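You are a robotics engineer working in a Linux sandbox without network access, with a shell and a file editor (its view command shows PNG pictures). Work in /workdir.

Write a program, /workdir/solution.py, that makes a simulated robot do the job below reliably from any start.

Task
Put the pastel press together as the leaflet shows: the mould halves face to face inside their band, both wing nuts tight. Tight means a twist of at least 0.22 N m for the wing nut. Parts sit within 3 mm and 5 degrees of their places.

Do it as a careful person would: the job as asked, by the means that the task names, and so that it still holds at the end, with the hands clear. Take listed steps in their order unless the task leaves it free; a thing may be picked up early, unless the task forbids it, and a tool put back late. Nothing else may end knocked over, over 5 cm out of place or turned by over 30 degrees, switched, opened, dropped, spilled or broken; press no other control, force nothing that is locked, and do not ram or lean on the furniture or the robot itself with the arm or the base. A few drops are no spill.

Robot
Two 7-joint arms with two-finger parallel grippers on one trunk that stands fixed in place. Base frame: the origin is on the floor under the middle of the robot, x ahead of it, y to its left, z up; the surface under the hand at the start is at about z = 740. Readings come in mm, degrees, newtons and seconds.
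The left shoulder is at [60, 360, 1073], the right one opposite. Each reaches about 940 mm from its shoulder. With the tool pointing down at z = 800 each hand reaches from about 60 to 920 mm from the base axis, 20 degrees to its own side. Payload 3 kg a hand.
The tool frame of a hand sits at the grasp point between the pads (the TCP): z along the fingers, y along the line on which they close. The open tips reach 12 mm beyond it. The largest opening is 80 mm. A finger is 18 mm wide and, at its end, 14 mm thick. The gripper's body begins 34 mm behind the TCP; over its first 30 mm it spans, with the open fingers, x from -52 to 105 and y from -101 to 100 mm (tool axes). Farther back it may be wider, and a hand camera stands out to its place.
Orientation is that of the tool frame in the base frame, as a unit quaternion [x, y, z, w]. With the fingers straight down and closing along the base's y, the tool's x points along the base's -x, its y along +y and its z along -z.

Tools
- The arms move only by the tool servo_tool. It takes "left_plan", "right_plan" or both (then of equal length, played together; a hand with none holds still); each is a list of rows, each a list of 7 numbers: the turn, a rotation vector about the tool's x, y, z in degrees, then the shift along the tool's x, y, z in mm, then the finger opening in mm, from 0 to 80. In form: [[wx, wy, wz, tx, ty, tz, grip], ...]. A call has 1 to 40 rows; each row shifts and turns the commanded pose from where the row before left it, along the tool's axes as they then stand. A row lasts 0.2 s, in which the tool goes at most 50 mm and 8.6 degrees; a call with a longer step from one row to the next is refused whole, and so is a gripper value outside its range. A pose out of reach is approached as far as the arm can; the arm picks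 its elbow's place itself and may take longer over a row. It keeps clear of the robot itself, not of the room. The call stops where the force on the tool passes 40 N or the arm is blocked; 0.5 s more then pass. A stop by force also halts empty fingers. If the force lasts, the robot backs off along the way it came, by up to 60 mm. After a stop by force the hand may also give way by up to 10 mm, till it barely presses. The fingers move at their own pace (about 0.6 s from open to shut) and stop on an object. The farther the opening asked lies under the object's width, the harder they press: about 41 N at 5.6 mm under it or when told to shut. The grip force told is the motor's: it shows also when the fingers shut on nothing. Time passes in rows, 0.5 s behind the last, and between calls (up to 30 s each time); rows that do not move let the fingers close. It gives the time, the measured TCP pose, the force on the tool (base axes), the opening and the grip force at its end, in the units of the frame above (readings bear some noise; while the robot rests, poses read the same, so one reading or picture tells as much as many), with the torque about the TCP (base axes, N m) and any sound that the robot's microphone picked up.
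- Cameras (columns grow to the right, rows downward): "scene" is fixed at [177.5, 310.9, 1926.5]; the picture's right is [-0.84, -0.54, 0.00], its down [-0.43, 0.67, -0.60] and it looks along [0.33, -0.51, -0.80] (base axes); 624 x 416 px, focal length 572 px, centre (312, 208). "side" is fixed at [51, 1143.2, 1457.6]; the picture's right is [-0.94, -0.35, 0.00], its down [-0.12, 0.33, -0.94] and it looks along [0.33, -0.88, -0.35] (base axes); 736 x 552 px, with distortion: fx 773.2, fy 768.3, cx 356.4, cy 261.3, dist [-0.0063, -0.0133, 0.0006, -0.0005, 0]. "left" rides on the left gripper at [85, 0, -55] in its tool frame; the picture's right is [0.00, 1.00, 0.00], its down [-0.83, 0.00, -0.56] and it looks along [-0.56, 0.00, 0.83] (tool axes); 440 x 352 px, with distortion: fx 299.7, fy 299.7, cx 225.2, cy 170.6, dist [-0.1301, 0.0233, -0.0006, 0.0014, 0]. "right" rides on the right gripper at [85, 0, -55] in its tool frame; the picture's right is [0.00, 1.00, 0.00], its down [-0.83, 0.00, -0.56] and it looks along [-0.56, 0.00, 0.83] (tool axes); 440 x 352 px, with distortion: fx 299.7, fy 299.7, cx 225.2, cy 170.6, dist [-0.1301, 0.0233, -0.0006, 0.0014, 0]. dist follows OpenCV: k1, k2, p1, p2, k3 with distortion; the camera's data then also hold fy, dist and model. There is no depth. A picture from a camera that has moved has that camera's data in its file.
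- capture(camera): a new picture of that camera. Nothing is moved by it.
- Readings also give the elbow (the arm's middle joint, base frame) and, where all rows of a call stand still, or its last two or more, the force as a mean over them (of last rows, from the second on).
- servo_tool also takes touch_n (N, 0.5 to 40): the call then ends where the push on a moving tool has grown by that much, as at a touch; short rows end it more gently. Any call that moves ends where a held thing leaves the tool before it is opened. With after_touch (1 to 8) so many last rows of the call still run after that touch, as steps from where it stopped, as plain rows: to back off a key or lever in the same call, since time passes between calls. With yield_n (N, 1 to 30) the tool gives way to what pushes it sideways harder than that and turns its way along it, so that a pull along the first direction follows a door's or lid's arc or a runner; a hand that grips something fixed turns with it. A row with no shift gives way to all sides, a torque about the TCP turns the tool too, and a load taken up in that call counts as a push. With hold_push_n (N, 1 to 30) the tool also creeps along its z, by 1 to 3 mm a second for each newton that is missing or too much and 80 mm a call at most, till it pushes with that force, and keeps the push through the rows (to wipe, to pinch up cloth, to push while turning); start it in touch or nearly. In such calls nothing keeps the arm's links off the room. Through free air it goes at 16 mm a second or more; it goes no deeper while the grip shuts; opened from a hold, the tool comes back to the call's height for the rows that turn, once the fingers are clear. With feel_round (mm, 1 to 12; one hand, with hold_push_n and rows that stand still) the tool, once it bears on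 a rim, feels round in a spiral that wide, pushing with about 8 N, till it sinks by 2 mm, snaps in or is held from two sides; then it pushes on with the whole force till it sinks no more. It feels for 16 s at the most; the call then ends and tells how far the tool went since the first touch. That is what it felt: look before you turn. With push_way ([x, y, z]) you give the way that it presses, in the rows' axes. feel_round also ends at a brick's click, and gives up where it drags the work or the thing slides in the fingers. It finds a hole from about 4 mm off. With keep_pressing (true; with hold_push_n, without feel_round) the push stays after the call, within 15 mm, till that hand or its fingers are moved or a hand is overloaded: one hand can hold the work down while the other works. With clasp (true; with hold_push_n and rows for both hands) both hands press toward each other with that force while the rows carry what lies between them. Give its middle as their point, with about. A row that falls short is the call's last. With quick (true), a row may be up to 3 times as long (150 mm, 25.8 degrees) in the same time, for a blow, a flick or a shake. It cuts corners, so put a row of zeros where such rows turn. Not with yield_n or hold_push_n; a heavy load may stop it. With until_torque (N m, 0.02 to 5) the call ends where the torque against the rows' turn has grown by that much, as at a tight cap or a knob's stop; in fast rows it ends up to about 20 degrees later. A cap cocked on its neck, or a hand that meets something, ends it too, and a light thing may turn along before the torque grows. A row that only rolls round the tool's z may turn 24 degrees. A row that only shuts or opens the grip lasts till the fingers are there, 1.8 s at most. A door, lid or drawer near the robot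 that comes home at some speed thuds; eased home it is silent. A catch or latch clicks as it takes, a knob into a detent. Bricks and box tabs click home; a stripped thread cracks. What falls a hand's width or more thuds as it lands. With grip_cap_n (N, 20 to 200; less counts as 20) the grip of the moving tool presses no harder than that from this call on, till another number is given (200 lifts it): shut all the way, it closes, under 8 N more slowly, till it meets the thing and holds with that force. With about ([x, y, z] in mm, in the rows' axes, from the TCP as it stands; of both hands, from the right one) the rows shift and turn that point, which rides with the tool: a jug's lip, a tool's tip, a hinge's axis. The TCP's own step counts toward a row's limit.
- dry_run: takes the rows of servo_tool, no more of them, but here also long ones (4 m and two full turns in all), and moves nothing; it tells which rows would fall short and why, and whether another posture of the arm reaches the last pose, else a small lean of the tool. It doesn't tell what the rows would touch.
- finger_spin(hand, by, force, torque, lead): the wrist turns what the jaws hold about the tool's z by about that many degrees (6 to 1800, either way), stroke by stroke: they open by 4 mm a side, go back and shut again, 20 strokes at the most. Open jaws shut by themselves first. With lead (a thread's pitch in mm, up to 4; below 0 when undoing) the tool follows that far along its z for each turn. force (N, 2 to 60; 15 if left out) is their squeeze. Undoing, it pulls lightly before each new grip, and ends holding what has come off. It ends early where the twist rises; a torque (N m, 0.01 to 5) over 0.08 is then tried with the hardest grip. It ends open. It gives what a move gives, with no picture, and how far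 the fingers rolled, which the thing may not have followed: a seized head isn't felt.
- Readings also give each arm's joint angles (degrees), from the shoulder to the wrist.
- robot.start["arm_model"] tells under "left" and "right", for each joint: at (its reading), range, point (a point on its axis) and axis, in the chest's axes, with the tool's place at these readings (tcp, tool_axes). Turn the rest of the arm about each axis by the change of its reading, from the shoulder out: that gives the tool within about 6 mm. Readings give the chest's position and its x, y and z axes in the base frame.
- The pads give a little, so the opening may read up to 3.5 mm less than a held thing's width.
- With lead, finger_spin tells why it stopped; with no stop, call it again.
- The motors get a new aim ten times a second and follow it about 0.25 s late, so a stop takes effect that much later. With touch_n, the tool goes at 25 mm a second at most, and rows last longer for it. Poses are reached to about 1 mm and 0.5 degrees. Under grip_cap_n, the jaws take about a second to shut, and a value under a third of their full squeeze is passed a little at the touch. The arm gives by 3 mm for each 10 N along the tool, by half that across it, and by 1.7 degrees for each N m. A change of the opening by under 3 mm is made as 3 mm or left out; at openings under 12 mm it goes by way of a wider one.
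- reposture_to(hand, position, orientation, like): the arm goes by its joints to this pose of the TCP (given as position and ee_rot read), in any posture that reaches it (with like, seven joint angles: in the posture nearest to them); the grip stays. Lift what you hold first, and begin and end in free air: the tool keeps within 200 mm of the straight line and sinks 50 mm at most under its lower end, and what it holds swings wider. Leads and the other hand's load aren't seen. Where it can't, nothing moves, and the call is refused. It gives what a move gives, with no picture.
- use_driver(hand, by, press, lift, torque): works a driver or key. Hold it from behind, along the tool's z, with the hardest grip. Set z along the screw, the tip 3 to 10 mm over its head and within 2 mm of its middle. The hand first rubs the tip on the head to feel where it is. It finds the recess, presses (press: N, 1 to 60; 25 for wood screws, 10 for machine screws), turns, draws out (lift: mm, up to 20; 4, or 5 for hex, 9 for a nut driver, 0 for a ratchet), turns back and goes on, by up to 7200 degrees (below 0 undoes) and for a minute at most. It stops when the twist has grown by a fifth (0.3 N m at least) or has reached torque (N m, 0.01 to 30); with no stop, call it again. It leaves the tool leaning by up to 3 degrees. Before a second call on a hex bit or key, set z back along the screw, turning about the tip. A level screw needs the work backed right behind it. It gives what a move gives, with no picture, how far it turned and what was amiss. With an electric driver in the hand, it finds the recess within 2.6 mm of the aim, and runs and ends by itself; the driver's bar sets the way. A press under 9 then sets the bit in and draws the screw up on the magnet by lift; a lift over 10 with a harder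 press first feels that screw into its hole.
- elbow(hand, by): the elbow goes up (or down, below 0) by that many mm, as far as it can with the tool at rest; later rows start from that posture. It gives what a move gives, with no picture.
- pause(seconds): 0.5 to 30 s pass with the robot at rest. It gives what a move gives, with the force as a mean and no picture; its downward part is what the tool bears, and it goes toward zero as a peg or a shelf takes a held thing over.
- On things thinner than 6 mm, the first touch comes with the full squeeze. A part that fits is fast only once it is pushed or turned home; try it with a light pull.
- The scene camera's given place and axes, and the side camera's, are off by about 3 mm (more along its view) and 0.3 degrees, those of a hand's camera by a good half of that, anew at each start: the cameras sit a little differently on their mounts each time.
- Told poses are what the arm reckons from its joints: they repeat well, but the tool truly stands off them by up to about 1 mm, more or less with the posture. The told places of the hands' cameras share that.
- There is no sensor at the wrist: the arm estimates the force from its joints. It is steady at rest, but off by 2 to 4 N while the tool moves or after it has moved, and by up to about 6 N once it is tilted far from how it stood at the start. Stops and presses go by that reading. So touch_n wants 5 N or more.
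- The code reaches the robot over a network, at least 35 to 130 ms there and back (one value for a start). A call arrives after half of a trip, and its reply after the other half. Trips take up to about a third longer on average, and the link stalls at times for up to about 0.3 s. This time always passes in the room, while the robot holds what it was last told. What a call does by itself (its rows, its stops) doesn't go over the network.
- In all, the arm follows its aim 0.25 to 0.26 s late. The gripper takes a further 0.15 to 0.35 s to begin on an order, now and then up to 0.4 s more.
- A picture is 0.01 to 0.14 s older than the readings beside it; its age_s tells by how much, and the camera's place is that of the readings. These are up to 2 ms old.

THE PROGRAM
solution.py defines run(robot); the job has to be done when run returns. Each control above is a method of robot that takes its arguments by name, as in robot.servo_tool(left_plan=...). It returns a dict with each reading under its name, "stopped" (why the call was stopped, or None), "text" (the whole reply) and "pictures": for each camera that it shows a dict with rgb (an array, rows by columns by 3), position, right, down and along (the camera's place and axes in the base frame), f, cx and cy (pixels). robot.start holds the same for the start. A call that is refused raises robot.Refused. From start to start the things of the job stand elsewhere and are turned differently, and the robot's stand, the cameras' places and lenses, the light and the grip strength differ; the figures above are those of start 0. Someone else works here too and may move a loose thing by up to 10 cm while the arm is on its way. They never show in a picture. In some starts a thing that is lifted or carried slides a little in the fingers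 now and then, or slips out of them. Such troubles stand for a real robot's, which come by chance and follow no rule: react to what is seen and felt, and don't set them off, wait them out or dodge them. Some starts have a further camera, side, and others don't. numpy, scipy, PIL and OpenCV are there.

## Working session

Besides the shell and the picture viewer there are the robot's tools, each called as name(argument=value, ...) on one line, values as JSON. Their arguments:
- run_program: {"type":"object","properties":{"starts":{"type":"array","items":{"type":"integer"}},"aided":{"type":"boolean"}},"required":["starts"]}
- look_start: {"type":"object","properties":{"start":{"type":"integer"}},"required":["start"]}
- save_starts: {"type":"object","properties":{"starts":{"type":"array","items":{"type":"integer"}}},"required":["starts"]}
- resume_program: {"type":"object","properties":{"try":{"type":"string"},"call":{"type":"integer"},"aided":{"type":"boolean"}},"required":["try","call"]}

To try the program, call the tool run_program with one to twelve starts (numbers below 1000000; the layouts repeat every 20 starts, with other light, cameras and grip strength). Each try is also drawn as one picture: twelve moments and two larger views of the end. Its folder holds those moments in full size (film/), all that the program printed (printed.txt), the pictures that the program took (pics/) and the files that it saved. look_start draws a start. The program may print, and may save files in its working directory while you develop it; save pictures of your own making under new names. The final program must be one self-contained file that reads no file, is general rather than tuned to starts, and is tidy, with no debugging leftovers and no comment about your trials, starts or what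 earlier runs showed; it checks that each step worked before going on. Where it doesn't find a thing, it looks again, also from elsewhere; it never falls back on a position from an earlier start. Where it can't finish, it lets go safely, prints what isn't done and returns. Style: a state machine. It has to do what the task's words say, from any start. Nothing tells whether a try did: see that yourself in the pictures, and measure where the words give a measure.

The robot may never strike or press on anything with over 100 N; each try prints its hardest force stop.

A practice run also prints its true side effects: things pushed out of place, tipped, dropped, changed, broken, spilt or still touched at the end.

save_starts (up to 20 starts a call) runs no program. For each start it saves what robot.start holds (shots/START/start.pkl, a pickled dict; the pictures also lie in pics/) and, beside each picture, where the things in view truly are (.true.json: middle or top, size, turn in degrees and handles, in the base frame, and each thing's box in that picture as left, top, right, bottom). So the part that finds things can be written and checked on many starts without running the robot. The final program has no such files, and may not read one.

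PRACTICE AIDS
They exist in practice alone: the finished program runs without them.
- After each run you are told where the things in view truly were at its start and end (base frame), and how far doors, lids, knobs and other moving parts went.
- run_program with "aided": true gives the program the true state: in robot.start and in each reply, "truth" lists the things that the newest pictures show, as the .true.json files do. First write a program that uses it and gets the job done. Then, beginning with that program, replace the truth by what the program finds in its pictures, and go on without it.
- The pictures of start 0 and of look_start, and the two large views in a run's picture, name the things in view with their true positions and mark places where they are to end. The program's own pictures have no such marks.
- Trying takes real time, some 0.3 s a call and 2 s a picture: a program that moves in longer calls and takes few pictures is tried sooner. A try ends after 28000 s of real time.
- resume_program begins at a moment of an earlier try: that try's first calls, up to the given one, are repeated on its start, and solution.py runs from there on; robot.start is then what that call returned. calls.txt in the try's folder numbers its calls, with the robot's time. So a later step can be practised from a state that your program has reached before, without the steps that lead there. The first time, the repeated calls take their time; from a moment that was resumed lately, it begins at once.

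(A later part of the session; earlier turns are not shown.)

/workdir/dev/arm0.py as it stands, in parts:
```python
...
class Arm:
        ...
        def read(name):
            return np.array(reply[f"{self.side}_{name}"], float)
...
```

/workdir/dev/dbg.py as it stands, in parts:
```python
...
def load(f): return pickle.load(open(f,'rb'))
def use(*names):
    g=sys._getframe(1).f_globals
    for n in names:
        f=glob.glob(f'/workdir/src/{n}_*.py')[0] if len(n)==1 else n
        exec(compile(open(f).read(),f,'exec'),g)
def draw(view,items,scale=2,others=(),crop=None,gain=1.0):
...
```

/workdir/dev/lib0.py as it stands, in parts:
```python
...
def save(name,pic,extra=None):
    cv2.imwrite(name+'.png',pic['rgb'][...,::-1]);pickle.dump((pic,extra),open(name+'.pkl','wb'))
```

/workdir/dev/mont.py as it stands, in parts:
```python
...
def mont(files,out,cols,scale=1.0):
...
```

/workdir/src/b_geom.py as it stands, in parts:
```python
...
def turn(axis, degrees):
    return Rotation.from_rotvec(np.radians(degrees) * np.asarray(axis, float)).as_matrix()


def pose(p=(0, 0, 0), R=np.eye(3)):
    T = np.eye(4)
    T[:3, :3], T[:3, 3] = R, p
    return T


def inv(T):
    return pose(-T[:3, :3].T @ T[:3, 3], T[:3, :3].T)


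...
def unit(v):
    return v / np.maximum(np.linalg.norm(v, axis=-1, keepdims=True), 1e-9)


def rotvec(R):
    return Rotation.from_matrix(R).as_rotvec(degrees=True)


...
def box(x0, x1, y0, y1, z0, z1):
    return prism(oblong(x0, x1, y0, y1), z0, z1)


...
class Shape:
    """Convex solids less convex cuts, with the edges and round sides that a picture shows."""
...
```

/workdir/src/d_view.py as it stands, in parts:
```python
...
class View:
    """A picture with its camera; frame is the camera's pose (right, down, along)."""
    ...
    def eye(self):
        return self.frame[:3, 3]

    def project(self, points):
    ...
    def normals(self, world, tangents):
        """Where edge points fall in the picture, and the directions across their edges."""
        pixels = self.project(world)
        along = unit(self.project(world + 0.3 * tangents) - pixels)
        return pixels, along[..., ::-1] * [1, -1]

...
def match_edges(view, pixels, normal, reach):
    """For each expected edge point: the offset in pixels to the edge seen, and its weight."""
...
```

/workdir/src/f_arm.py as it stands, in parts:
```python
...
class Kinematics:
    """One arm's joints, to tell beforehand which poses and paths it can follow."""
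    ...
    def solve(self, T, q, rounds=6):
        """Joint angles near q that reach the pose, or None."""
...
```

```bash
cd /workdir && cat src/d_view.py src/f_arm.py
```

```text
# ---------------------------------------------------------------------------------- seeing

class View:
    """A picture with its camera; frame is the camera's pose (right, down, along)."""

    def __init__(self, picture, frame=None, blockers=()):
        axes = np.array([picture[k] for k in ("right", "down", "along")], float).T
        told = pose(picture["position"], Rotation.from_matrix(axes).as_matrix())
        self.frame = told if frame is None else frame
        self.blockers = list(blockers)
        self.focal = np.array([picture["f"], picture.get("fy", picture["f"])])
        self.centre = np.array([picture["cx"], picture["cy"]])
        self.dist = np.array(picture.get("dist", np.zeros(5)), float)
        self.rgb = cv2.GaussianBlur(picture["rgb"].astype(np.float32), (0, 0), 0.6)
        self.size = np.array(self.rgb.shape[1::-1])
        grey = self.rgb.mean(2)
        smooth = cv2.GaussianBlur(self.rgb, (0, 0), 0.8)
        mixed = np.dstack([grey, 1.6 * (smooth[..., 0] - smooth[..., 2]),
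                           1.6 * (smooth[..., 0] - smooth[..., 1])])
        level = cv2.GaussianBlur(grey, (0, 0), 6)[..., None] + 25
        self.gx, self.gy = (cv2.Scharr(mixed, -1, *d) / (32 * level) for d in ((1, 0), (0, 1)))

    @property
    def eye(self):
        return self.frame[:3, 3]

    def project(self, points):
        c = (points - self.eye) @ self.frame[:3, :3]
        depth = np.maximum(c[..., 2], 1.0)
        x, y = (c[..., 0] / depth).clip(-1.6, 1.6), (c[..., 1] / depth).clip(-1.6, 1.6)
        k1, k2, p1, p2 = self.dist[:4]
        r2 = x * x + y * y
        k = 1 + r2 * (k1 + k2 * r2)
        return np.stack([x * k + 2 * p1 * x * y + p2 * (r2 + 2 * x * x),
                         y * k + 2 * p2 * x * y + p1 * (r2 + 2 * y * y)], -1) * self.focal + self.centre

    def inside(self, pixels, border=3):
        return ((pixels >= border) & (pixels < self.size - 1 - border)).all(-1)

    def read(self, image, pixels):
        """The image's values at pixels given as rows x columns x 2."""
        return cv2.remap(image, pixels.astype(np.float32), None, cv2.INTER_LINEAR,
                         borderMode=cv2.BORDER_REPLICATE)

    def edges(self, shape, T, others=()):
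        """The shape's edge points that should show in this picture, and their directions."""
        points, tangents = shape.outline(apply(inv(T), self.eye))
        world = apply(T, points)
        seen = self.inside(self.project(world))
        for other, place in [*others, *self.blockers]:
            if seen.any():
                back = inv(place)
                seen[seen] = ~other.hides(apply(back, world[seen]), apply(back, self.eye))
        return points[seen], tangents[seen]

    def normals(self, world, tangents):
        """Where edge points fall in the picture, and the directions across their edges."""
        pixels = self.project(world)
        along = unit(self.project(world + 0.3 * tangents) - pixels)
        return pixels, along[..., ::-1] * [1, -1]

    def strength(self, pixels, normal, offsets):
        """How sharp an edge runs the expected way, at offsets across each expected edge."""
        spots = pixels[:, None] + offsets[None, :, None] * normal[:, None]
        nx, ny = normal[:, 0, None, None], normal[:, 1, None, None]
        side = normal[:, None, ::-1] * [1, -1]
        gx, gy = (sum(self.read(g, spots + s * side) for s in (-1, 0, 1)) / 3 for g in (self.gx, self.gy))
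        across = np.sum((gx * nx + gy * ny) ** 2, 2)
        return np.sqrt(across) * (across / (np.sum(gx * gx + gy * gy, 2) + 1e-9)) ** 2


FAINT_EDGE = 0.018


def match_edges(view, pixels, normal, reach):
    """For each expected edge point: the offset in pixels to the edge seen, and its weight."""
    offsets = np.arange(-np.ceil(2 * reach + 1), np.ceil(2 * reach + 1) + 0.1, 0.5)
    s = view.strength(pixels, normal, offsets)
    left, mid, right = s[:, :-2], s[:, 1:-1], s[:, 2:]
    peak = (mid > left) & (mid >= right)
    where = offsets[1:-1] + 0.25 * (right - left) / np.maximum(2 * mid - left - right, 1e-9) * peak
    sure = mid ** 2 / (mid ** 2 + FAINT_EDGE ** 2)
    merit = peak * sure * mid ** 0.3 * np.exp(-0.5 * (where / reach) ** 2)
    rows, best = np.arange(len(s)), merit.argmax(1)
    offset = where[rows, best]
    return offset, (peak * sure)[rows, best] / (1 + (offset / reach) ** 2) ** 2


def fit(shape, T, views, others=(), reaches=(4, 3, 2, 1.5, 1, 1), prior=None, stiff=None):
    """Move a pose till the shape's edges lie on those in the pictures.

    prior is a pose to stay near, with stiff the weights for its shift and turn in the base axes.
    """
    for k, reach in enumerate(reaches):
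        if k % 2 == 0:
            seen = [view.edges(shape, T, others) for view in views]
        pivot = apply(T, shape.middle)
        H = np.diag([0.05] * 3 + [0.05 * (shape.radius / 57) ** 2] * 3)
        g = np.zeros(6)
        for view, (points, tangents) in zip(views, seen):
            if len(points) < 6:
                continue
            world = apply(T, points)
            pixels, normal = view.normals(world, tangents @ T[:3, :3].T)
            offset, weight = match_edges(view, pixels, normal, reach)
            slide = np.stack([np.sum((view.project(world + 0.1 * a) - pixels) * normal, 1) * 10
                              for a in (X, Y, Z)], 1)
            J = np.hstack([slide, np.radians(np.cross(world - pivot, slide))])
            H += J.T @ (J * weight[:, None])
            g += J.T @ (weight * offset)
        if prior is not None:
            miss = np.concatenate([apply(prior, shape.middle) - pivot, rotvec(prior[:3, :3] @ T[:3, :3].T)])
            H += np.diag(stiff)
            g += np.array(stiff) * miss
        step = np.linalg.solve(H, g)
        T = pose(pivot + step[:3], turn(step[3:], 1)) @ pose(-pivot) @ T
    return T


def support(shape, T, view, others=()):
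    """The share of the shape's visible edge points that the picture bears out, and their count."""
    points, tangents = view.edges(shape, T, others)
    if len(points) < 6:
        return 0.0, 0
    pixels, normal = view.normals(apply(T, points), tangents @ T[:3, :3].T)
    return match_edges(view, pixels, normal, 1.5)[1].mean(), len(points)


# ---------------------------------------------------------------------------------- arms

DOWN = np.diag([-1.0, 1.0, -1.0])


def downward(yaw, lean=(0, 0, 0)):
    """Tool axes: fingers down, turned about the vertical, then leaned by a rotation vector."""
    return turn(lean, 1) @ turn(Z, yaw) @ DOWN


def yaw_and_lean(R):
    leaned = swing(-Z, R[:, 2])
    return heading((leaned.T @ R @ DOWN)[:, 0]), rotvec(leaned)


def between(A, B, winding=0, step=35.0, turn_step=7.5):
    """Tool poses on the straight way from A to B; winding adds whole turns of yaw."""
    (yaw0, lean0), (yaw1, lean1) = yaw_and_lean(A[:3, :3]), yaw_and_lean(B[:3, :3])
    spin, way = wrap(yaw1 - yaw0) + 360 * winding, B[:3, 3] - A[:3, 3]
    swept = abs(spin) + np.linalg.norm(lean1 - lean0)
    n = int(max(1, np.ceil(np.linalg.norm(way) / step), np.ceil(swept / turn_step)))
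    return [pose(A[:3, 3] + s * way, downward(yaw0 + s * spin, lean0 + s * (lean1 - lean0)))
            for s in np.arange(1, n + 1) / n]


class Kinematics:
    """One arm's joints, to tell beforehand which poses and paths it can follow."""

    def __init__(self, start, side):
        model = start["arm_model"][side]
        chest = pose(start["chest position"], np.array(start["chest axes"]).T)
        self.zero, self.limits = np.array(model["at"]), np.array(model["range"])
        self.points = apply(chest, model["point"])
        self.axes = unit(np.array(model["axis"]) @ chest[:3, :3].T)
        axes = Rotation.from_matrix(np.array(model["tool_axes"]).T).as_matrix()
        self.tool = chest @ pose(model["tcp"], axes)
        self.shoulder = self.points[0]

    def forward(self, q):
        """The tool's pose, its Jacobian and the joints' places."""
        turns = Rotation.from_rotvec(self.axes * np.radians(q - self.zero)[:, None]).as_matrix()
        R, p, axes, points = np.eye(3), np.zeros(3), [], []
        for axis, point, Q in zip(self.axes, self.points, turns):
            axes.append(R @ axis)
            points.append(R @ point + p)
            R, p = R @ Q, p + R @ (point - Q @ point)
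        T, axes, points = pose(p, R) @ self.tool, np.array(axes), np.array(points)
        return T, np.hstack([np.radians(np.cross(axes, T[:3, 3] - points)), 5 * axes]).T, points

    def solve(self, T, q, rounds=6):
        """Joint angles near q that reach the pose, or None."""
        for _ in range(rounds):
            now, J, points = self.forward(q)
            miss = np.concatenate([T[:3, 3] - now[:3, 3], 5 * rotvec(T[:3, :3] @ now[:3, :3].T)])
            if np.linalg.norm(miss) < 1:
                stretch = np.linalg.norm(points[4] - self.shoulder)
                return q if stretch < 712 and q[3] > 30 else None
            step = J.T @ np.linalg.solve(J @ J.T + 0.02 * np.eye(6), miss)
            q = q + step * min(1, 25 / np.abs(step).max())
        return None

    def sound(self, q):
        """Whether a posture keeps off the joints' ends and off the stretched wrist."""
        if q is None:
            return False
        free = np.all((q > self.limits[:, 0] + 5) & (q < self.limits[:, 1] - 5))
        return bool(free and q[5] > 12 and abs(q[4]) < 110 and abs(q[2]) < 70)

    def posture(self, T):
        """The elbow-up posture that reaches the pose, or None."""
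        wrist = T[:3, 3] - 207 * T[:3, 2] - self.shoulder
        if np.linalg.norm(wrist) > 805:
            return None
        q = np.array([heading(wrist) * np.sign(self.axes[0, 2]), 25, 0, 100, 0, 55, 0.0])
        now, J, _ = self.forward(q)
        spin = yaw_and_lean(T[:3, :3])[0] - yaw_and_lean(now[:3, :3])[0]
        q[6] = spin * np.sign(J[5, 6])
        q = self.solve(T, q, 16)
        if q is not None:
            middle = self.limits[6].mean()
            q[6] = middle + wrap(q[6] - middle)
        return q if self.sound(q) else None

    def follow(self, path, q):
        """The posture at the path's end, or None where the arm can't follow it."""
        for T in path:
            q = self.solve(T, q)
            if q is None or np.any((q < self.limits[:, 0] + 2) | (q > self.limits[:, 1] - 2)):
                return None
        return q
```

```bash
cd /workdir && cat dev/arm0.py dev/ex5.py dev/models.py dev/dbg.py dev/mont.py
```

```text
import pickle
class Arm:
    def __init__(self, robot, side):
        self.robot, self.side = robot, side
        self.kin = Kinematics(robot.start, side)
        self.take(robot.start)
        self.aim, self.grip = self.kin.tool.copy(), 80.0
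        self.told_mount = inv(self.kin.tool) @ View(robot.start["pictures"][side]).frame
        self.mount = self.told_mount
    def take(self, reply):
        def read(name):
            return np.array(reply[f"{self.side}_{name}"], float)
        self.tool = pose(read("position"), Rotation.from_quat(read("ee_rot")).as_matrix())
        self.force, self.gap, self.joints = read("ft_force"), float(read("finger_gap")), read("joint angles")
        self.reply = reply
    def servo(self, path, **options):
        for k in range(0, len(path), 40):
            rows = []
            for T in path[k:k + 40]:
                step = inv(self.aim) @ T
                rows.append([*map(float, rotvec(step[:3, :3])), *map(float, step[:3, 3]), float(self.grip)])
                self.aim = T
            self.take(self.robot.servo_tool(**{self.side + "_plan": rows}, **options))
            if self.reply["stopped"] or apart(self.aim, self.tool)[0] > 3:
                self.aim = self.tool
                return False
        return True
    def go(self, T, clear=None):
        for winding in (0, 1, -1):
            if clear:
                A = shifted(self.aim, Z * max(0, clear - self.aim[2, 3])); B = shifted(T, Z * max(0, clear - T[2, 3]))
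                path = between(self.aim, A) + between(A, B, winding) + between(B, T)
            else:
                path = between(self.aim, T, winding)
            q = self.kin.follow(path, self.joints)
            if q is not None:
                ok = self.servo(path + [T])

                return ok
        print('NO PATH', T[:3, 3].round()); return False
    def shot(self, name):
        r = self.robot.capture(camera=self.side); pic = r['pictures'][self.side]
        tool = View(pic).frame @ inv(self.told_mount)
        pickle.dump(dict(pic=pic, tool=tool, gap=self.gap, side=self.side, truth=r.get('truth'), mount=self.told_mount, read=self.tool), open(name + '.pkl', 'wb'))
        return r
    def camera_pose(self, eye, yaw, pitch):
        R = downward(yaw, turn(Z, yaw) @ Y * -pitch)
        return pose(np.array(eye) - R @ self.mount[:3, 3], R)
def run(robot):
    L=Arm(robot,'left');A=Arm(robot,'right')
    th=robot.capture(camera='scene')['truth']+robot.start['truth']
    b=np.array([t['centre'] for t in th if t['name']=='press board'][0])+[60,0,0]
    bx,by=b[:2]
    A.go(pose([480,-480,1030],downward(0)))
    n=0
    for e in ([bx-190,by+330,1060],[bx-190,by+190,1060],[bx-135,by+370,1060]):
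        for pitch in (-20,-15,-10,-5,0,5,10):
            T=L.camera_pose(e,0,pitch)
            if L.kin.posture(T) is not None: break
        L.go(T);L.shot(f's{n}');n+=1
    L.go(pose([420,300,1030],downward(0)))
    for e in ([bx-190,by+20,1060],[bx-190,by-170,1060],[bx-190,by-360,1060],[bx-110,by-400,1060],[bx-100,by-130,1060]):
        for pitch in (-20,-15,-10,-5,0,5,10):
            T=A.camera_pose(e,0,pitch)
            if A.kin.posture(T) is not None: break
        A.go(T);A.shot(f's{n}');n+=1
    for k,(e,yaw) in enumerate([([bx-110,by,1010],0),([bx,by-130,1000],90),([bx,by+130,1000],-90)]):
        T=A.camera_pose(e,yaw,0)
        A.go(T);A.shot(f'b{k}')
def half_shape(L=49,t=18.5,T=22,ledge=24,H=60,cy=3,cz=3,r=8.5,pitch=31):
    profile=[(0,0),(T,0),(T,ledge),(t,ledge),(t,H-cz),(t-cy,H),(0,H)]
    bores=(-pitch,0,pitch)
    face=np.vstack([[(-L,0)]]+[arc(x,0,r,180,0,12) for x in bores]+[[(L,0)]])
    lines=[at(profile,x,0,False) for x in (-L,L)]+[[(-L,y,z),(L,y,z)] for y,z in profile[1:-1]]
    lines+=[at(face,z,closed=False) for z in (0,H)]
    lines+=[[(x,0,0),(x,0,H)] for x in [-L,L]+[b+s*r for b in bores for s in (-1,1)]]
    return Shape([box(-L,L,0,T,0,ledge),prism([(0,0),(t,0),(t,H-cz),(t-cy,H),(0,H)],-L,L,0)],[rod(x,0,r,-1,H+1) for x in bores],lines)
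def band_shape(L=54.5,W=23.5,l=50.5,w=19.5,H=18):
    return Shape([box(-L,L,-W,W,0,H)],[box(-l,l,-w,w,-1,H+1)],cage(oblong(-L,L,-W,W),0,H)+cage(oblong(-l,l,-w,w),0,H))
def guide_shape(L=84,W=18,H=10,s=70,rs=4.5,p=31,r=8.5):
    holes=[(-s,rs),(s,rs),(-p,r),(0,r),(p,r)]
    return Shape([box(-L,L,-W,W,0,H)],[rod(x,0,q,-1,H+1) for x,q in holes],cage(oblong(-L,L,-W,W),0,H)+[c for x,q in holes for c in rims(x,0,q,0,H)])
def bar_shape(L=84,W=13,H=14,s=70,rs=4.5):
    holes=[(-s,rs),(s,rs)]
    return Shape([box(-L,L,-W,W,0,H)],[rod(x,0,q,-1,H+1) for x,q in holes],cage(oblong(-L,L,-W,W),0,H)+[c for x,q in holes for c in rims(x,0,q,0,H)])
def plunger_shape(R=12,r=8,h=35,H=51):
    return Shape([rod(0,0,r,0,h+1),rod(0,0,R,h,H)],[],rims(0,0,R,h,H)+rims(0,0,r,0),[(0,0,r,0,h),(0,0,R,h,H)],2.0)
def nut_shape(R=9,r=4,h=12,t=1.8,x0=8.7,z0=2.5,x1=13,z1=3.3,x2=20.8,z2=11.3,x3=22,z3=19,x4=17.7,z4=23.3,x5=11.8,z5=21.3,x6=7.3):
    wing=np.array([(x0,z0),(x1,z1),(x2,z2),(x3,z3),(x4,z4),(x5,z5),(x6,h)])
    wings=[wing,wing*[-1,1]]
    return Shape([rod(0,0,R,0,h)]+[prism(w,-t,t,1) for w in wings],[rod(0,0,r,-1,h+1)],rims(0,0,R,0,h)+rims(0,0,r,0,h)+[at(w,y,1,False) for w in wings for y in (-t,t)],[(0,0,R,0,h)],1.5)
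def bed_shape(L=90,W=45,H=14,l=50,w=23,d=6,s=70,r=4,top=122):
    return Shape([box(-L,L,-W,W,0,H),rod(-s,0,r,H,top),rod(s,0,r,H,top)],[box(-l,l,-w,w,H-d,H+1)],cage(oblong(-L,L,-W,W),0,H)[1:]+[at(oblong(-l,l,-w,w),z) for z in (H,H-d)]+rims(-s,0,r,top)+rims(s,0,r,top),[(-s,0,r,H,top),(s,0,r,H,top)])
import sys,pickle,glob,json,time
sys.path.insert(0,'/workdir/dev')
from mont import mont
def load(f): return pickle.load(open(f,'rb'))
def use(*names):
    g=sys._getframe(1).f_globals
    for n in names:
        f=glob.glob(f'/workdir/src/{n}_*.py')[0] if len(n)==1 else n
        exec(compile(open(f).read(),f,'exec'),g)
def draw(view,items,scale=2,others=(),crop=None,gain=1.0):
    import cv2,numpy as np
    im=cv2.resize(np.clip(view.rgb[...,::-1]*gain,0,255).astype(np.uint8),None,fx=scale,fy=scale,interpolation=cv2.INTER_CUBIC)
    cols=[(0,255,0),(0,0,255),(255,255,0),(255,0,255),(0,255,255),(255,128,0)];allp=[]
    for k,(sh,T) in enumerate(items):
        p,_=view.edges(sh,T,others)
        q=(view.project(p@T[:3,:3].T+T[:3,3])+.5)*scale-.5;allp.append(q)
        for u in q: cv2.circle(im,(int(round(u[0]*8)),int(round(u[1]*8))),8,cols[k%6],-1,cv2.LINE_AA,3)
    if crop:
        q=np.vstack(allp);c=q.mean(0) if len(q) else np.array(im.shape[1::-1])/2
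        x=int(np.clip(c[0]-crop[0]/2,0,max(0,im.shape[1]-crop[0])));y=int(np.clip(c[1]-crop[1]/2,0,max(0,im.shape[0]-crop[1])))
        im=im[y:y+crop[1],x:x+crop[0]]
    return im
import sys,cv2,numpy as np
def mont(files,out,cols,scale=1.0):
    ims=[cv2.imread(f) if isinstance(f,str) else f for f in files]
    ims=[cv2.resize(i,None,fx=scale,fy=scale,interpolation=cv2.INTER_CUBIC if scale>1 else cv2.INTER_AREA) for i in ims]
    h=max(i.shape[0] for i in ims);w=max(i.shape[1] for i in ims)
    rows=(len(ims)+cols-1)//cols
    o=np.zeros((rows*h,cols*w,3),np.uint8)
    for k,i in enumerate(ims):
        o[k//cols*h:k//cols*h+i.shape[0],k%cols*w:k%cols*w+i.shape[1]]=i
    cv2.imwrite(out,o)
if __name__=='__main__':
    mont(sys.argv[4:],sys.argv[1],int(sys.argv[2]),float(sys.argv[3]))
```

```bash
cd /workdir && ls start0/pics runs/008_start105 && cat > tmp/v1.py <<'E'
import sys; sys.path.insert(0,'/workdir/dev')
from dbg import *
import cv2
ims=[load(f'runs/008_start105/{n}.pkl')['pic']['rgb'][...,::-1].copy() for n in 's0 s1 s2 s3 s4 s5 s6 s7 b0 b1 b2'.split()]
mont(ims,'tmp/m.png',4,1.0)
E
python3 tmp/v1.py
```

```text
runs/008_start105:
b0.pkl
b1.pkl
b2.pkl
calls.txt
film
film.png
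pics
printed.txt
s0.pkl
s1.pkl
s2.pkl
s3.pkl
s4.pkl
s5.pkl
s6.pkl
s7.pkl
solution.py

start0/pics:
000_left.json
000_left.png
000_right.json
000_right.png
000_scene.json
000_scene.png
000_side.json
000_side.png
```

View /workdir/tmp/m.png

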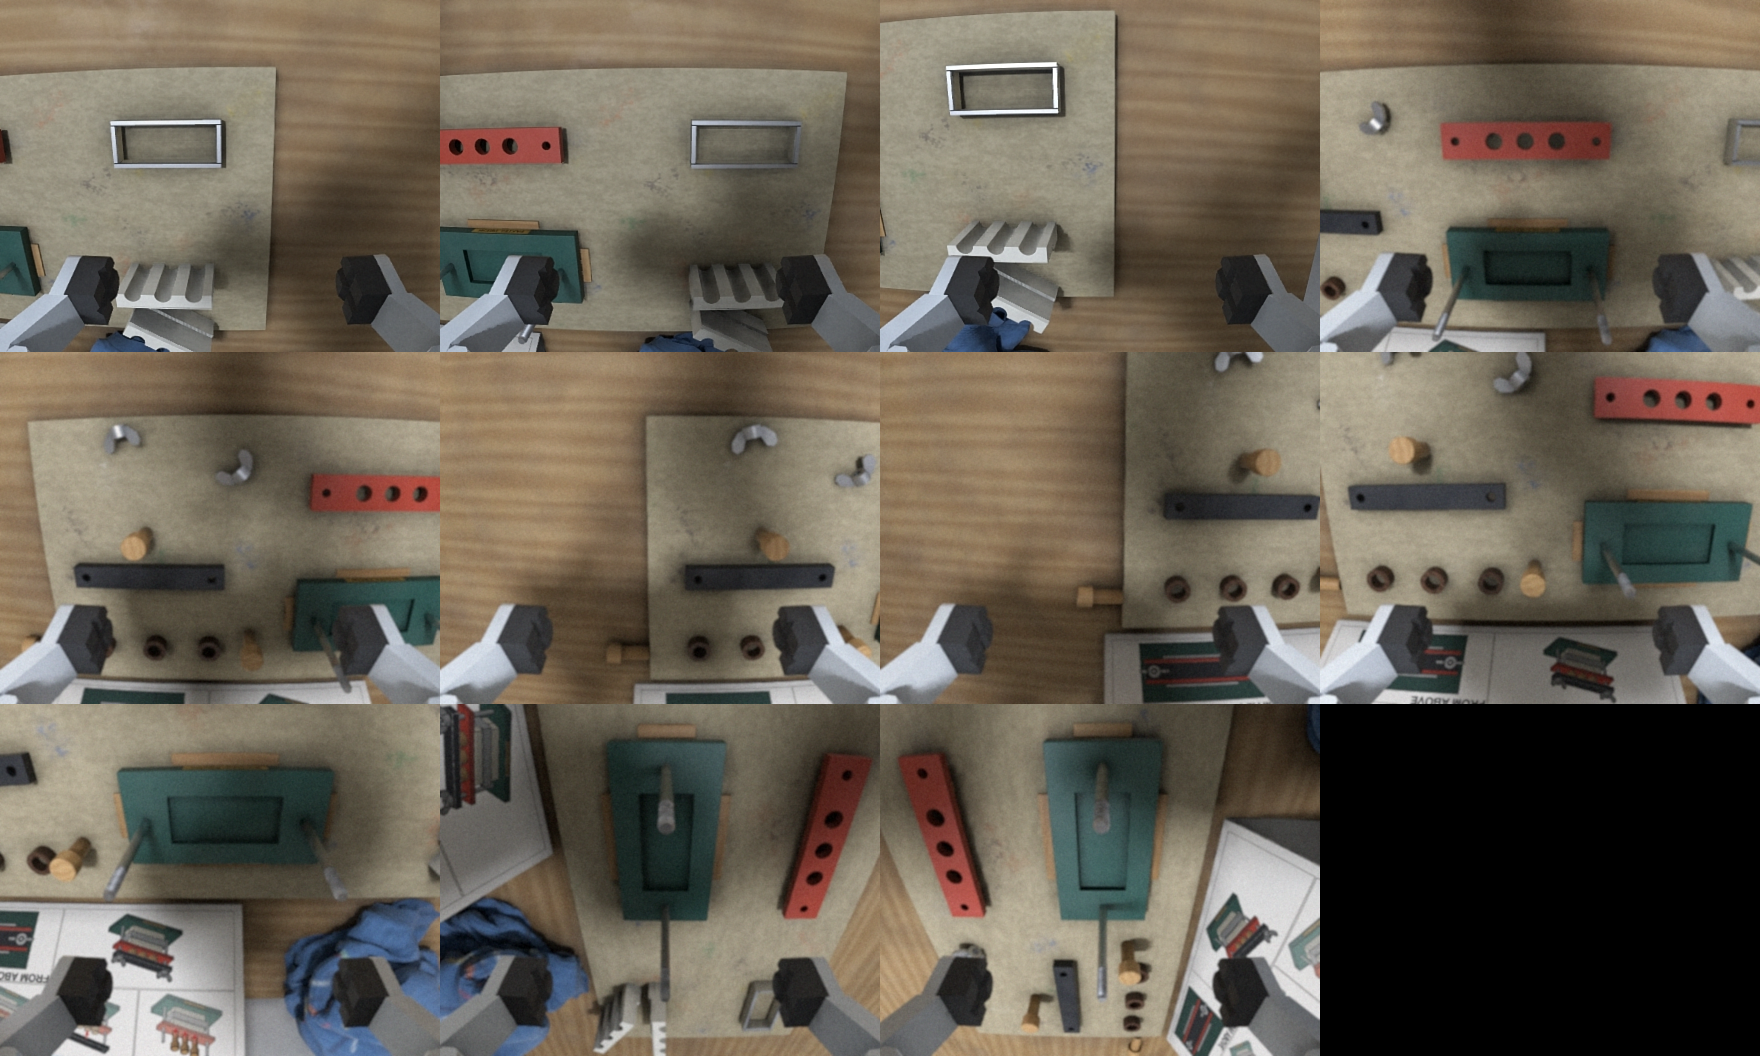

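View /workdir/start0/pics/000_scene.png

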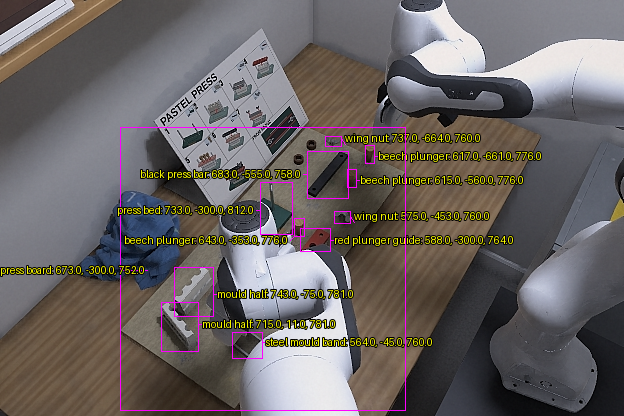

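```bash
cd /workdir && ls runs/006_start0/ && cat > tmp/v1.py <<'E'
import sys; sys.path.insert(0,'/workdir/dev')
from dbg import *
import cv2,numpy as np
ims=[]
for f in sorted(glob.glob('runs/006_start0/fing*.pkl')):
    d=load(f); print(f,type(d), d.keys() if isinstance(d,dict) else [type(x) for x in d])
for s in (3,14): 
    im=load(f'runs/007_start{s}/s0.pkl')['pic']['rgb'][...,::-1]
    im=(255*(im/255.)**0.6).astype(np.uint8)
    ims+= [im[235:352,0:150].copy(),im[235:352,300:440].copy()]
mont(ims,'tmp/m.png',2,5.0)
E
python3 tmp/v1.py
```

```text
calls.txt
film
film.png
fing0.pkl
fing0.png
fing10.pkl
fing10.png
fing20.pkl
fing20.png
fing40.pkl
fing40.png
fing60.pkl
fing60.png
fing80.pkl
fing80.png
pics
printed.txt
solution.py
runs/006_start0/fing0.pkl <class 'tuple'> [<class 'dict'>, <class 'tuple'>]
runs/006_start0/fing10.pkl <class 'tuple'> [<class 'dict'>, <class 'tuple'>]
runs/006_start0/fing20.pkl <class 'tuple'> [<class 'dict'>, <class 'tuple'>]
runs/006_start0/fing40.pkl <class 'tuple'> [<class 'dict'>, <class 'tuple'>]
runs/006_start0/fing60.pkl <class 'tuple'> [<class 'dict'>, <class 'tuple'>]
runs/006_start0/fing80.pkl <class 'tuple'> [<class 'dict'>, <class 'tuple'>]
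```

View /workdir/tmp/m.png

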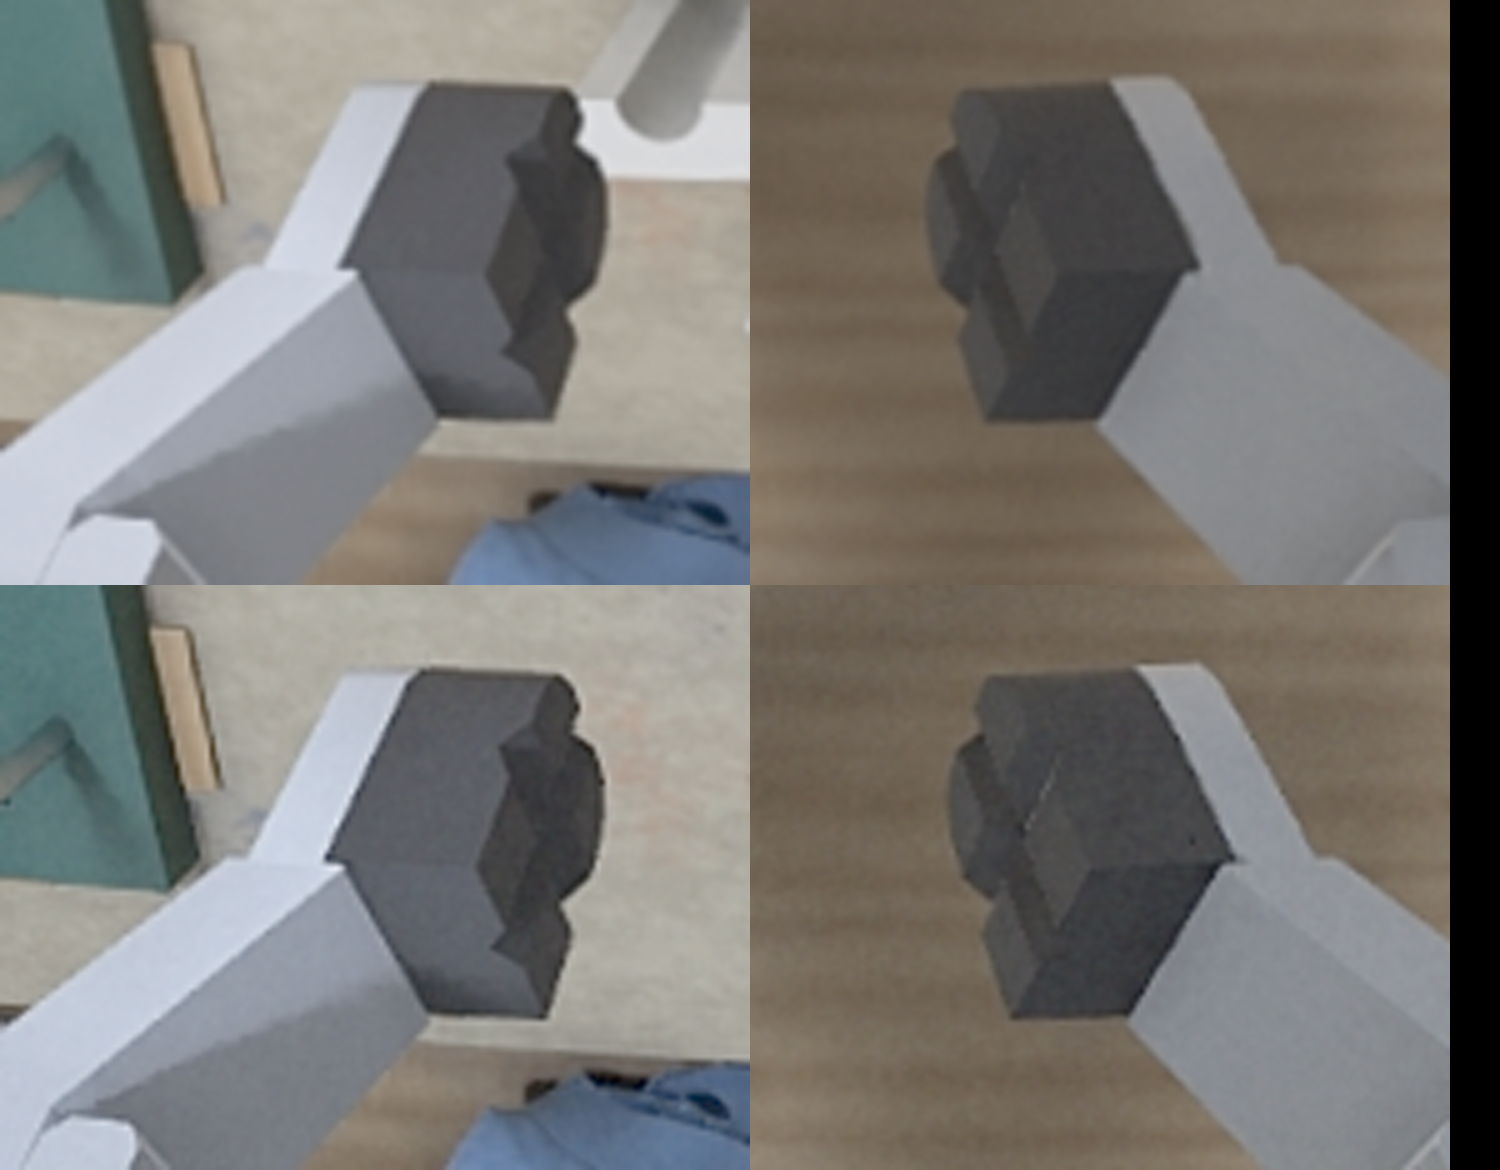

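```bash
cd /workdir && cat > dev/fing.py <<'E'
import sys; sys.path.insert(0,'/workdir/dev')
from dbg import *
use('a','b','d','f')
from scipy.optimize import least_squares
np.set_printoptions(precision=2,suppress=True,linewidth=150)
d=load('runs/007_start3/s0.pkl'); M0=d['mount']; print(M0)
a=np.radians(34.0)
v=View(d['pic'],M0)
def ray(v,u):
    x=(np.array(u)-v.centre)/v.focal
    K=np.eye(3); p=cv2.undistortPoints(x.reshape(1,1,2),K,v.dist).ravel()
    return v.frame[:3,:3]@np.array([*p,1])
def back(u,axis,val):
    u=(np.array(u)+.5)/5-.5+[0,235]; r=ray(v,u); t=(val-v.eye[axis])/r[axis]; p=v.eye+t*r
    return np.array([p[0],-p[1]-40,p[2]])
L=[((420,102),(350,252),0,9),((440,82),(545,88),0,9),((362,287),(432,405),2,-7),((450,418),(545,420),2,-7),((345,103),(273,254),0,8),((225,280),(60,406),0,10),((428,434),(345,535),0,-9.5),((335,290),(130,462),0,9.5)]
lines=np.array([[back(p,ax,val),back(q,ax,val)] for p,q,ax,val in L]); print(lines.reshape(-1,6))
cams=[]
for s in range(20):
    st=load(f'shots/{s}/start.pkl')
    for side in ('left','right'): cams.append([(View(st['pictures'][side],M0),80.0)])
for f in sorted(glob.glob('runs/008_*')):
    if '109' in f: continue
    for n in ('s0','s5'): cams.append([(View(load(f'{f}/{n}.pkl')['pic'],M0),80.0)])
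multi=[]
for g in (10,20,40,60,80):
    p,r=load(f'runs/006_start0/fing{g}.pkl'); print(g,r); multi.append((View(p,M0),float(g)))
cams.append(multi)
def pts(lines,gap,n=8):
    s=(np.arange(n)+.5)/n
    P=(lines[:,None,0]*(1-s)[None,:,None]+lines[:,None,1]*s[None,:,None]).reshape(-1,3)+[0,gap/2,0]
    t=np.repeat(unit(lines[:,1]-lines[:,0]),n,0)
    return np.vstack([P,P*[1,-1,1]]),np.vstack([t,t*[1,-1,1]])
def mount(e): return pose(M0[:3,3]+e[:3],turn(e[3:],1)@M0[:3,:3])
E=np.zeros((len(cams),6)); lines0=lines.copy()
for it,reach in enumerate((4,3,2,1.5,1,1,1,1)):
    obs=[]
    for c,cam in enumerate(cams):
        for view,gap in cam:
            view.frame=mount(E[c]); P,t=pts(lines,gap); px,n=view.normals(P,t); o,w=match_edges(view,px,n,reach)
            if gap<70: w=w*np.tile(np.repeat([1,1,1,gap>30,1,1,1,1],8),2)*4
            obs.append((c,view,gap,px+o[:,None]*n,n,np.sqrt(w)))
    def res(x):
        ln=x[:lines.size].reshape(lines.shape); e=x[lines.size:].reshape(-1,6); r=[]
        for c,view,gap,px,n,w in obs:
            view.frame=mount(e[c]); r.append(np.sum((view.project(pts(ln,gap)[0])-px)*n,1)*w)
        return np.concatenate(r+[(e/[1.2,1.2,1.2,.12,.12,.12]).ravel()*.5,(ln-lines0).ravel()*.3])
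    x=np.concatenate([lines.ravel(),E.ravel()]); r0=res(x); J=np.zeros((len(r0),len(x)))
    for k in range(lines.size):
        dx=np.zeros(len(x)); dx[k]=1e-3; J[:,k]=(res(x+dx)-r0)/1e-3
    owner=np.concatenate([np.full(len(o[3]),o[0]) for o in obs]+[np.repeat(np.arange(len(cams)),6),np.full(lines.size,-1)])
    for k in range(6):
        dx=np.zeros(len(x)); dx[lines.size+k::6]=1e-3; dr=(res(x+dx)-r0)/1e-3
        m=owner>=0; J[np.where(m)[0],lines.size+owner[m]*6+k]=dr[m]
    x=x-np.linalg.solve(J.T@J,J.T@r0); lines=x[:lines.size].reshape(lines.shape); E=x[lines.size:].reshape(-1,6)
    print(it,np.sqrt(np.mean(res(x)**2)),E.mean(0),E.std(0))
print(lines.reshape(-1,6))
W=np.mean([o[5]**2 for o in obs[:-5]],0).reshape(2,-1,8).mean(2); print(W)
r=res(x)[:128*len(obs)].reshape(len(obs),2,-1,8).mean(3); print(r.std(0)); print(r[-5:].reshape(5,-1))
print(E[:12]); np.save('tmp/finger_lines.npy',lines)
E
time python3 dev/fing.py
```

```text
[[  0.    -0.83  -0.56  85.23]
 [  1.     0.     0.    -0.02]
 [  0.    -0.56   0.83 -55.75]
 [  0.     0.     0.     1.  ]]
[[  9.     6.65   6.82   9.     6.78  -4.9 ]
 [  9.     5.9    8.59   9.    -1.51   8.38]
 [  8.6    5.3   -7.    -4.67   4.99  -7.  ]
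 [ -6.22   4.23  -7.    -5.73  -2.39  -7.  ]
 [  8.    12.5    7.29   8.    12.29  -4.72]
 [ 10.    13.15  -8.03  10.    19.22 -16.84]
 [ -9.5    6.96  -6.51  -9.5   10.1  -13.85]
 [  9.5    6.35  -7.88   9.5   13.75 -19.39]]
10 (array([ 733.5, -299.8,  949.5]), array([[-0., -1.,  0.],
       [-1.,  0.,  0.],
       [-0.,  0., -1.]]), 9.9)
20 (array([ 733.5, -299.8,  949.5]), array([[-0., -1.,  0.],
       [-1.,  0.,  0.],
       [-0.,  0., -1.]]), 20.0)
40 (array([ 733.5, -299.8,  949.5]), array([[-0., -1.,  0.],
       [-1.,  0.,  0.],
       [-0.,  0., -1.]]), 40.0)
60 (array([ 733.5, -299.8,  949.5]), array([[-0., -1.,  0.],
       [-1.,  0.,  0.],
       [-0.,  0., -1.]]), 60.1)
80 (array([ 733.5, -299.8,  949.4]), array([[-0., -1.,  0.],
       [-1.,  0.,  0.],
       [-0.,  0., -1.]]), 80.1)
0 1.1318616800734782 [ 0.09  0.02 -0.08 -0.   -0.    0.  ] [0.76 0.41 0.65 0.29 0.28 0.17]
1 0.7985692316601861 [ 0.22  0.06 -0.18  0.   -0.   -0.01] [1.01 0.55 1.02 0.37 0.21 0.21]
2 0.5071581459216632 [ 0.16  0.08 -0.15 -0.   -0.   -0.02] [1.14 0.62 1.16 0.37 0.18 0.21]
3 0.3810430432042026 [ 0.1   0.1  -0.11 -0.01 -0.   -0.01] [1.24 0.65 1.23 0.34 0.13 0.2 ]
4 0.2859537148696973 [ 0.09  0.11 -0.09 -0.01 -0.    0.  ] [1.32 0.69 1.26 0.27 0.07 0.16]
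5 0.2677777245982455 [ 0.1   0.12 -0.09 -0.01 -0.    0.01] [1.36 0.71 1.3  0.23 0.05 0.13]
6 0.2599891249048957 [ 0.09  0.12 -0.08 -0.02 -0.    0.01] [1.39 0.73 1.33 0.21 0.05 0.12]
7 0.2568044123451242 [ 0.09  0.12 -0.08 -0.03 -0.    0.02] [1.43 0.75 1.35 0.2  0.05 0.12]
[[  8.44   8.13   6.82   8.58   8.12  -4.91]
 [  7.35   5.54  10.13   8.09  -1.72   9.34]
 [  8.6    6.84  -5.9   -4.68   6.8   -5.9 ]
 [-10.84  -0.05  -4.58  -7.54  -3.69  -6.82]
 [  7.77  13.43   7.28   8.05  13.33  -4.72]
 [  8.3   15.33  -6.95   9.16  20.55 -16.16]
 [ -8.26   6.66  -6.78  -8.85  10.64 -13.58]
 [  8.59   7.58  -7.28   9.76  14.19 -19.11]]
[[0.55 0.53 0.58 0.25 0.68 0.45 0.37 0.33]
 [0.58 0.49 0.6  0.32 0.76 0.54 0.38 0.52]]
[[0.12 0.26 0.13 0.18 0.17 0.1  0.24 0.13]
 [0.13 0.26 0.1  0.18 0.17 0.14 0.29 0.12]]
[[-0.01  0.16 -0.02  0.   -0.01  0.06  0.15 -0.01  0.18  0.23  0.12  0.   -0.01 -0.04  0.46 -0.02]
 [ 0.01  0.35  0.03  0.    0.04  0.05  0.17 -0.04 -0.12 -0.09 -0.08  0.   -0.15 -0.06  0.16  0.08]
 [ 0.12  0.29 -0.09  0.04  0.01  0.09  0.07  0.07 -0.07 -0.04  0.08  0.33  0.13  0.16 -0.44  0.04]
 [-0.07 -0.12 -0.05 -0.07  0.    0.04  0.01  0.03 -0.17 -0.11 -0.33  0.35  0.48  0.22 -0.77 -0.15]
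 [-0.   -0.17 -0.09 -0.01  0.02  0.01  0.01  0.01 -0.16 -0.17 -0.14  0.03  0.24  0.11 -0.22 -0.11]]
[[-0.16 -0.35 -0.81 -0.27  0.02  0.28]
 [-0.06  0.1   0.22 -0.25  0.03  0.17]
 [-2.31  0.07  1.03 -0.1  -0.01 -0.05]
 [-1.75 -0.2   3.17  0.03 -0.03  0.  ]
 [ 1.73  0.27 -2.    0.3  -0.06 -0.24]
 [ 0.26  0.13 -0.24  0.03  0.05  0.06]
 [-0.53 -0.99  0.34 -0.07  0.05  0.08]
 [-0.54  0.42 -0.06 -0.07 -0.    0.04]
 [-1.62  0.14  0.08 -0.15 -0.08  0.02]
 [-1.51  0.42  0.5  -0.02 -0.    0.06]
 [ 1.2  -0.59  0.85  0.49 -0.   -0.21]
 [ 0.38  0.71 -1.15  0.03 -0.04 -0.16]]
real	0m5.133s
user	0m5.475s
sys	0m0.571s
```

```bash
cd /workdir && python3 - <<'E'
import re
s=open('dev/fing.py').read()
s=s.replace("cams=[]\n","lines=np.array([[8.6,8.1,7,8.6,8.1,-5],[7.5,7,10,7.5,1,10],[8,6.9,-6,-6,6.9,-6],[-8.6,6,-6,-8.6,1,-6],[8,13.4,7,8,13.4,-4.7],[8.3,15.3,-7,9.2,20.6,-16.2],[-8.4,7.8,-7.5,-8.9,12,-14],[8.6,7.6,-7.3,9.8,14.2,-19]]).reshape(-1,2,3)\ncams=[]\n",1).replace("(4,3,2,1.5,1,1,1,1)","(5,4,3,3,2,2,1.5,1.5,1,1,1,1,1,1,1,1)")
s+='''
mont([draw(cams[k][0][0],[(Shape([box(0,1,0,1,-200,-199)],lines=[l*[1,m,1]+[0,40*m,0] for l in lines for m in (1,-1)],pitch=1.5),pose())],4)[900:] for k in (3,10,43)],'tmp/m.png',1)
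'''
open('dev/fing.py','w').write(s)
E
python3 dev/fing.py | tail -42 | head -24; python3 - <<'E'
import sys; sys.path.insert(0,'/workdir/dev')
from dbg import *
use('a','b','d','f')
np.set_printoptions(precision=2,suppress=True,linewidth=150)
for s in range(5):
    st=load(f'/workdir/shots/{s}/start.pkl')
    for side in ('left','right'):
        T=pose(st[side+'_position'],Rotation.from_quat(st[side+'_ee_rot']).as_matrix()); k=Kinematics(st,side)
        M=inv(T)@View(st['pictures'][side]).frame; M2=inv(k.tool)@View(st['pictures'][side]).frame
        print(M[:3,3],rotvec(M[:3,:3]),M2[:3,3],rotvec(M2[:3,:3]))
E
```

```text
3 0.48672379897590684 [ 0.05 -0.04 -0.05 -0.06 -0.    0.07] [1.35 0.76 1.4  0.39 0.18 0.22]
4 0.377816502843893 [ 0.05 -0.07 -0.06 -0.06 -0.    0.06] [1.37 0.77 1.41 0.34 0.12 0.21]
5 0.36514166949080834 [ 0.07 -0.07 -0.07 -0.07 -0.    0.06] [1.38 0.78 1.42 0.31 0.1  0.2 ]
6 0.30806020183526583 [ 0.06 -0.09 -0.07 -0.06 -0.    0.06] [1.39 0.79 1.44 0.27 0.08 0.18]
7 0.30010525166077956 [ 0.05 -0.09 -0.06 -0.06 -0.    0.05] [1.4  0.81 1.47 0.25 0.08 0.16]
8 0.24774763459518578 [ 0.04 -0.1  -0.05 -0.06 -0.    0.05] [1.4  0.82 1.49 0.22 0.06 0.14]
9 0.24131952828383188 [ 0.04 -0.1  -0.05 -0.06 -0.    0.05] [1.4  0.82 1.51 0.21 0.06 0.13]
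10 0.23875097050771138 [ 0.04 -0.09 -0.06 -0.06 -0.    0.05] [1.4  0.83 1.51 0.2  0.06 0.13]
11 0.23705140153090234 [ 0.04 -0.09 -0.05 -0.06 -0.    0.05] [1.4  0.83 1.52 0.19 0.06 0.13]
12 0.23558657214307957 [ 0.04 -0.09 -0.05 -0.06 -0.    0.05] [1.4  0.83 1.52 0.18 0.06 0.12]
13 0.23440970841858433 [ 0.04 -0.09 -0.05 -0.06 -0.    0.05] [1.4  0.84 1.53 0.17 0.06 0.12]
14 0.23299405830689773 [ 0.04 -0.08 -0.05 -0.06 -0.    0.05] [1.4  0.84 1.53 0.16 0.06 0.11]
15 0.23136986427453335 [ 0.04 -0.08 -0.05 -0.06 -0.    0.05] [1.4  0.85 1.54 0.15 0.05 0.11]
[[  8.46   9.31   7.     8.56   9.31  -5.  ]
 [  6.47   7.05  11.12   6.12   1.07  11.28]
 [  8.     7.93  -5.94  -6.     7.94  -5.91]
 [ -8.39   5.99  -5.85  -8.93   1.09  -5.44]
 [  8.26  14.34   7.     8.27  14.43  -4.69]
 [  8.54  16.03  -6.55   9.26  21.39 -15.73]
 [ -9.58   8.68  -6.93 -10.    12.47 -13.67]
 [  8.58   8.45  -6.81   9.55  15.16 -18.46]]
[[0.86 0.75 0.86 0.77 0.82 0.65 0.72 0.48]
 [0.78 0.7  0.8  0.78 0.84 0.74 0.73 0.69]]
[[0.12 0.19 0.11 0.17 0.17 0.12 0.19 0.12]
[ 85.1   -0.03 -55.8 ] [-26.89 -26.8   87.06] [ 85.    -0.23 -55.83] [-26.89 -26.76  87.01]
[ 84.3    0.57 -54.  ] [-26.87 -26.77  87.03] [ 84.29   0.43 -54.21] [-26.88 -26.75  87.01]
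[ 85.   -0.2 -55.8] [-26.78 -26.71  87.06] [ 84.95   0.13 -55.87] [-26.79 -26.73  87.1 ]
[ 84.61   0.5  -54.03] [-26.84 -26.8   87.04] [ 84.69   0.7  -54.02] [-26.81 -26.73  87.1 ]
[ 84.59  -0.07 -56.27] [-26.82 -26.64  87.03] [ 84.74   0.08 -55.98] [-26.89 -26.68  87.09]
[ 85.89   0.17 -53.87] [-26.83 -26.63  87.09] [ 85.92   0.04 -53.82] [-26.88 -26.64  87.08]
[ 85.1   0.  -56. ] [-26.77 -26.72  87.02] [ 85.23  -0.02 -55.75] [-26.76 -26.78  86.99]
[ 84.81  -0.76 -53.73] [-26.76 -26.87  86.93] [ 84.62  -0.68 -53.91] [-26.77 -26.8   86.98]
[ 85.    0.  -55.7] [-26.82 -26.84  87.17] [ 84.91  -0.09 -55.78] [-26.82 -26.86  87.16]
[ 84.71  -0.1  -54.43] [-26.85 -26.88  87.17] [ 84.58  -0.23 -54.47] [-26.82 -26.86  87.14]
```

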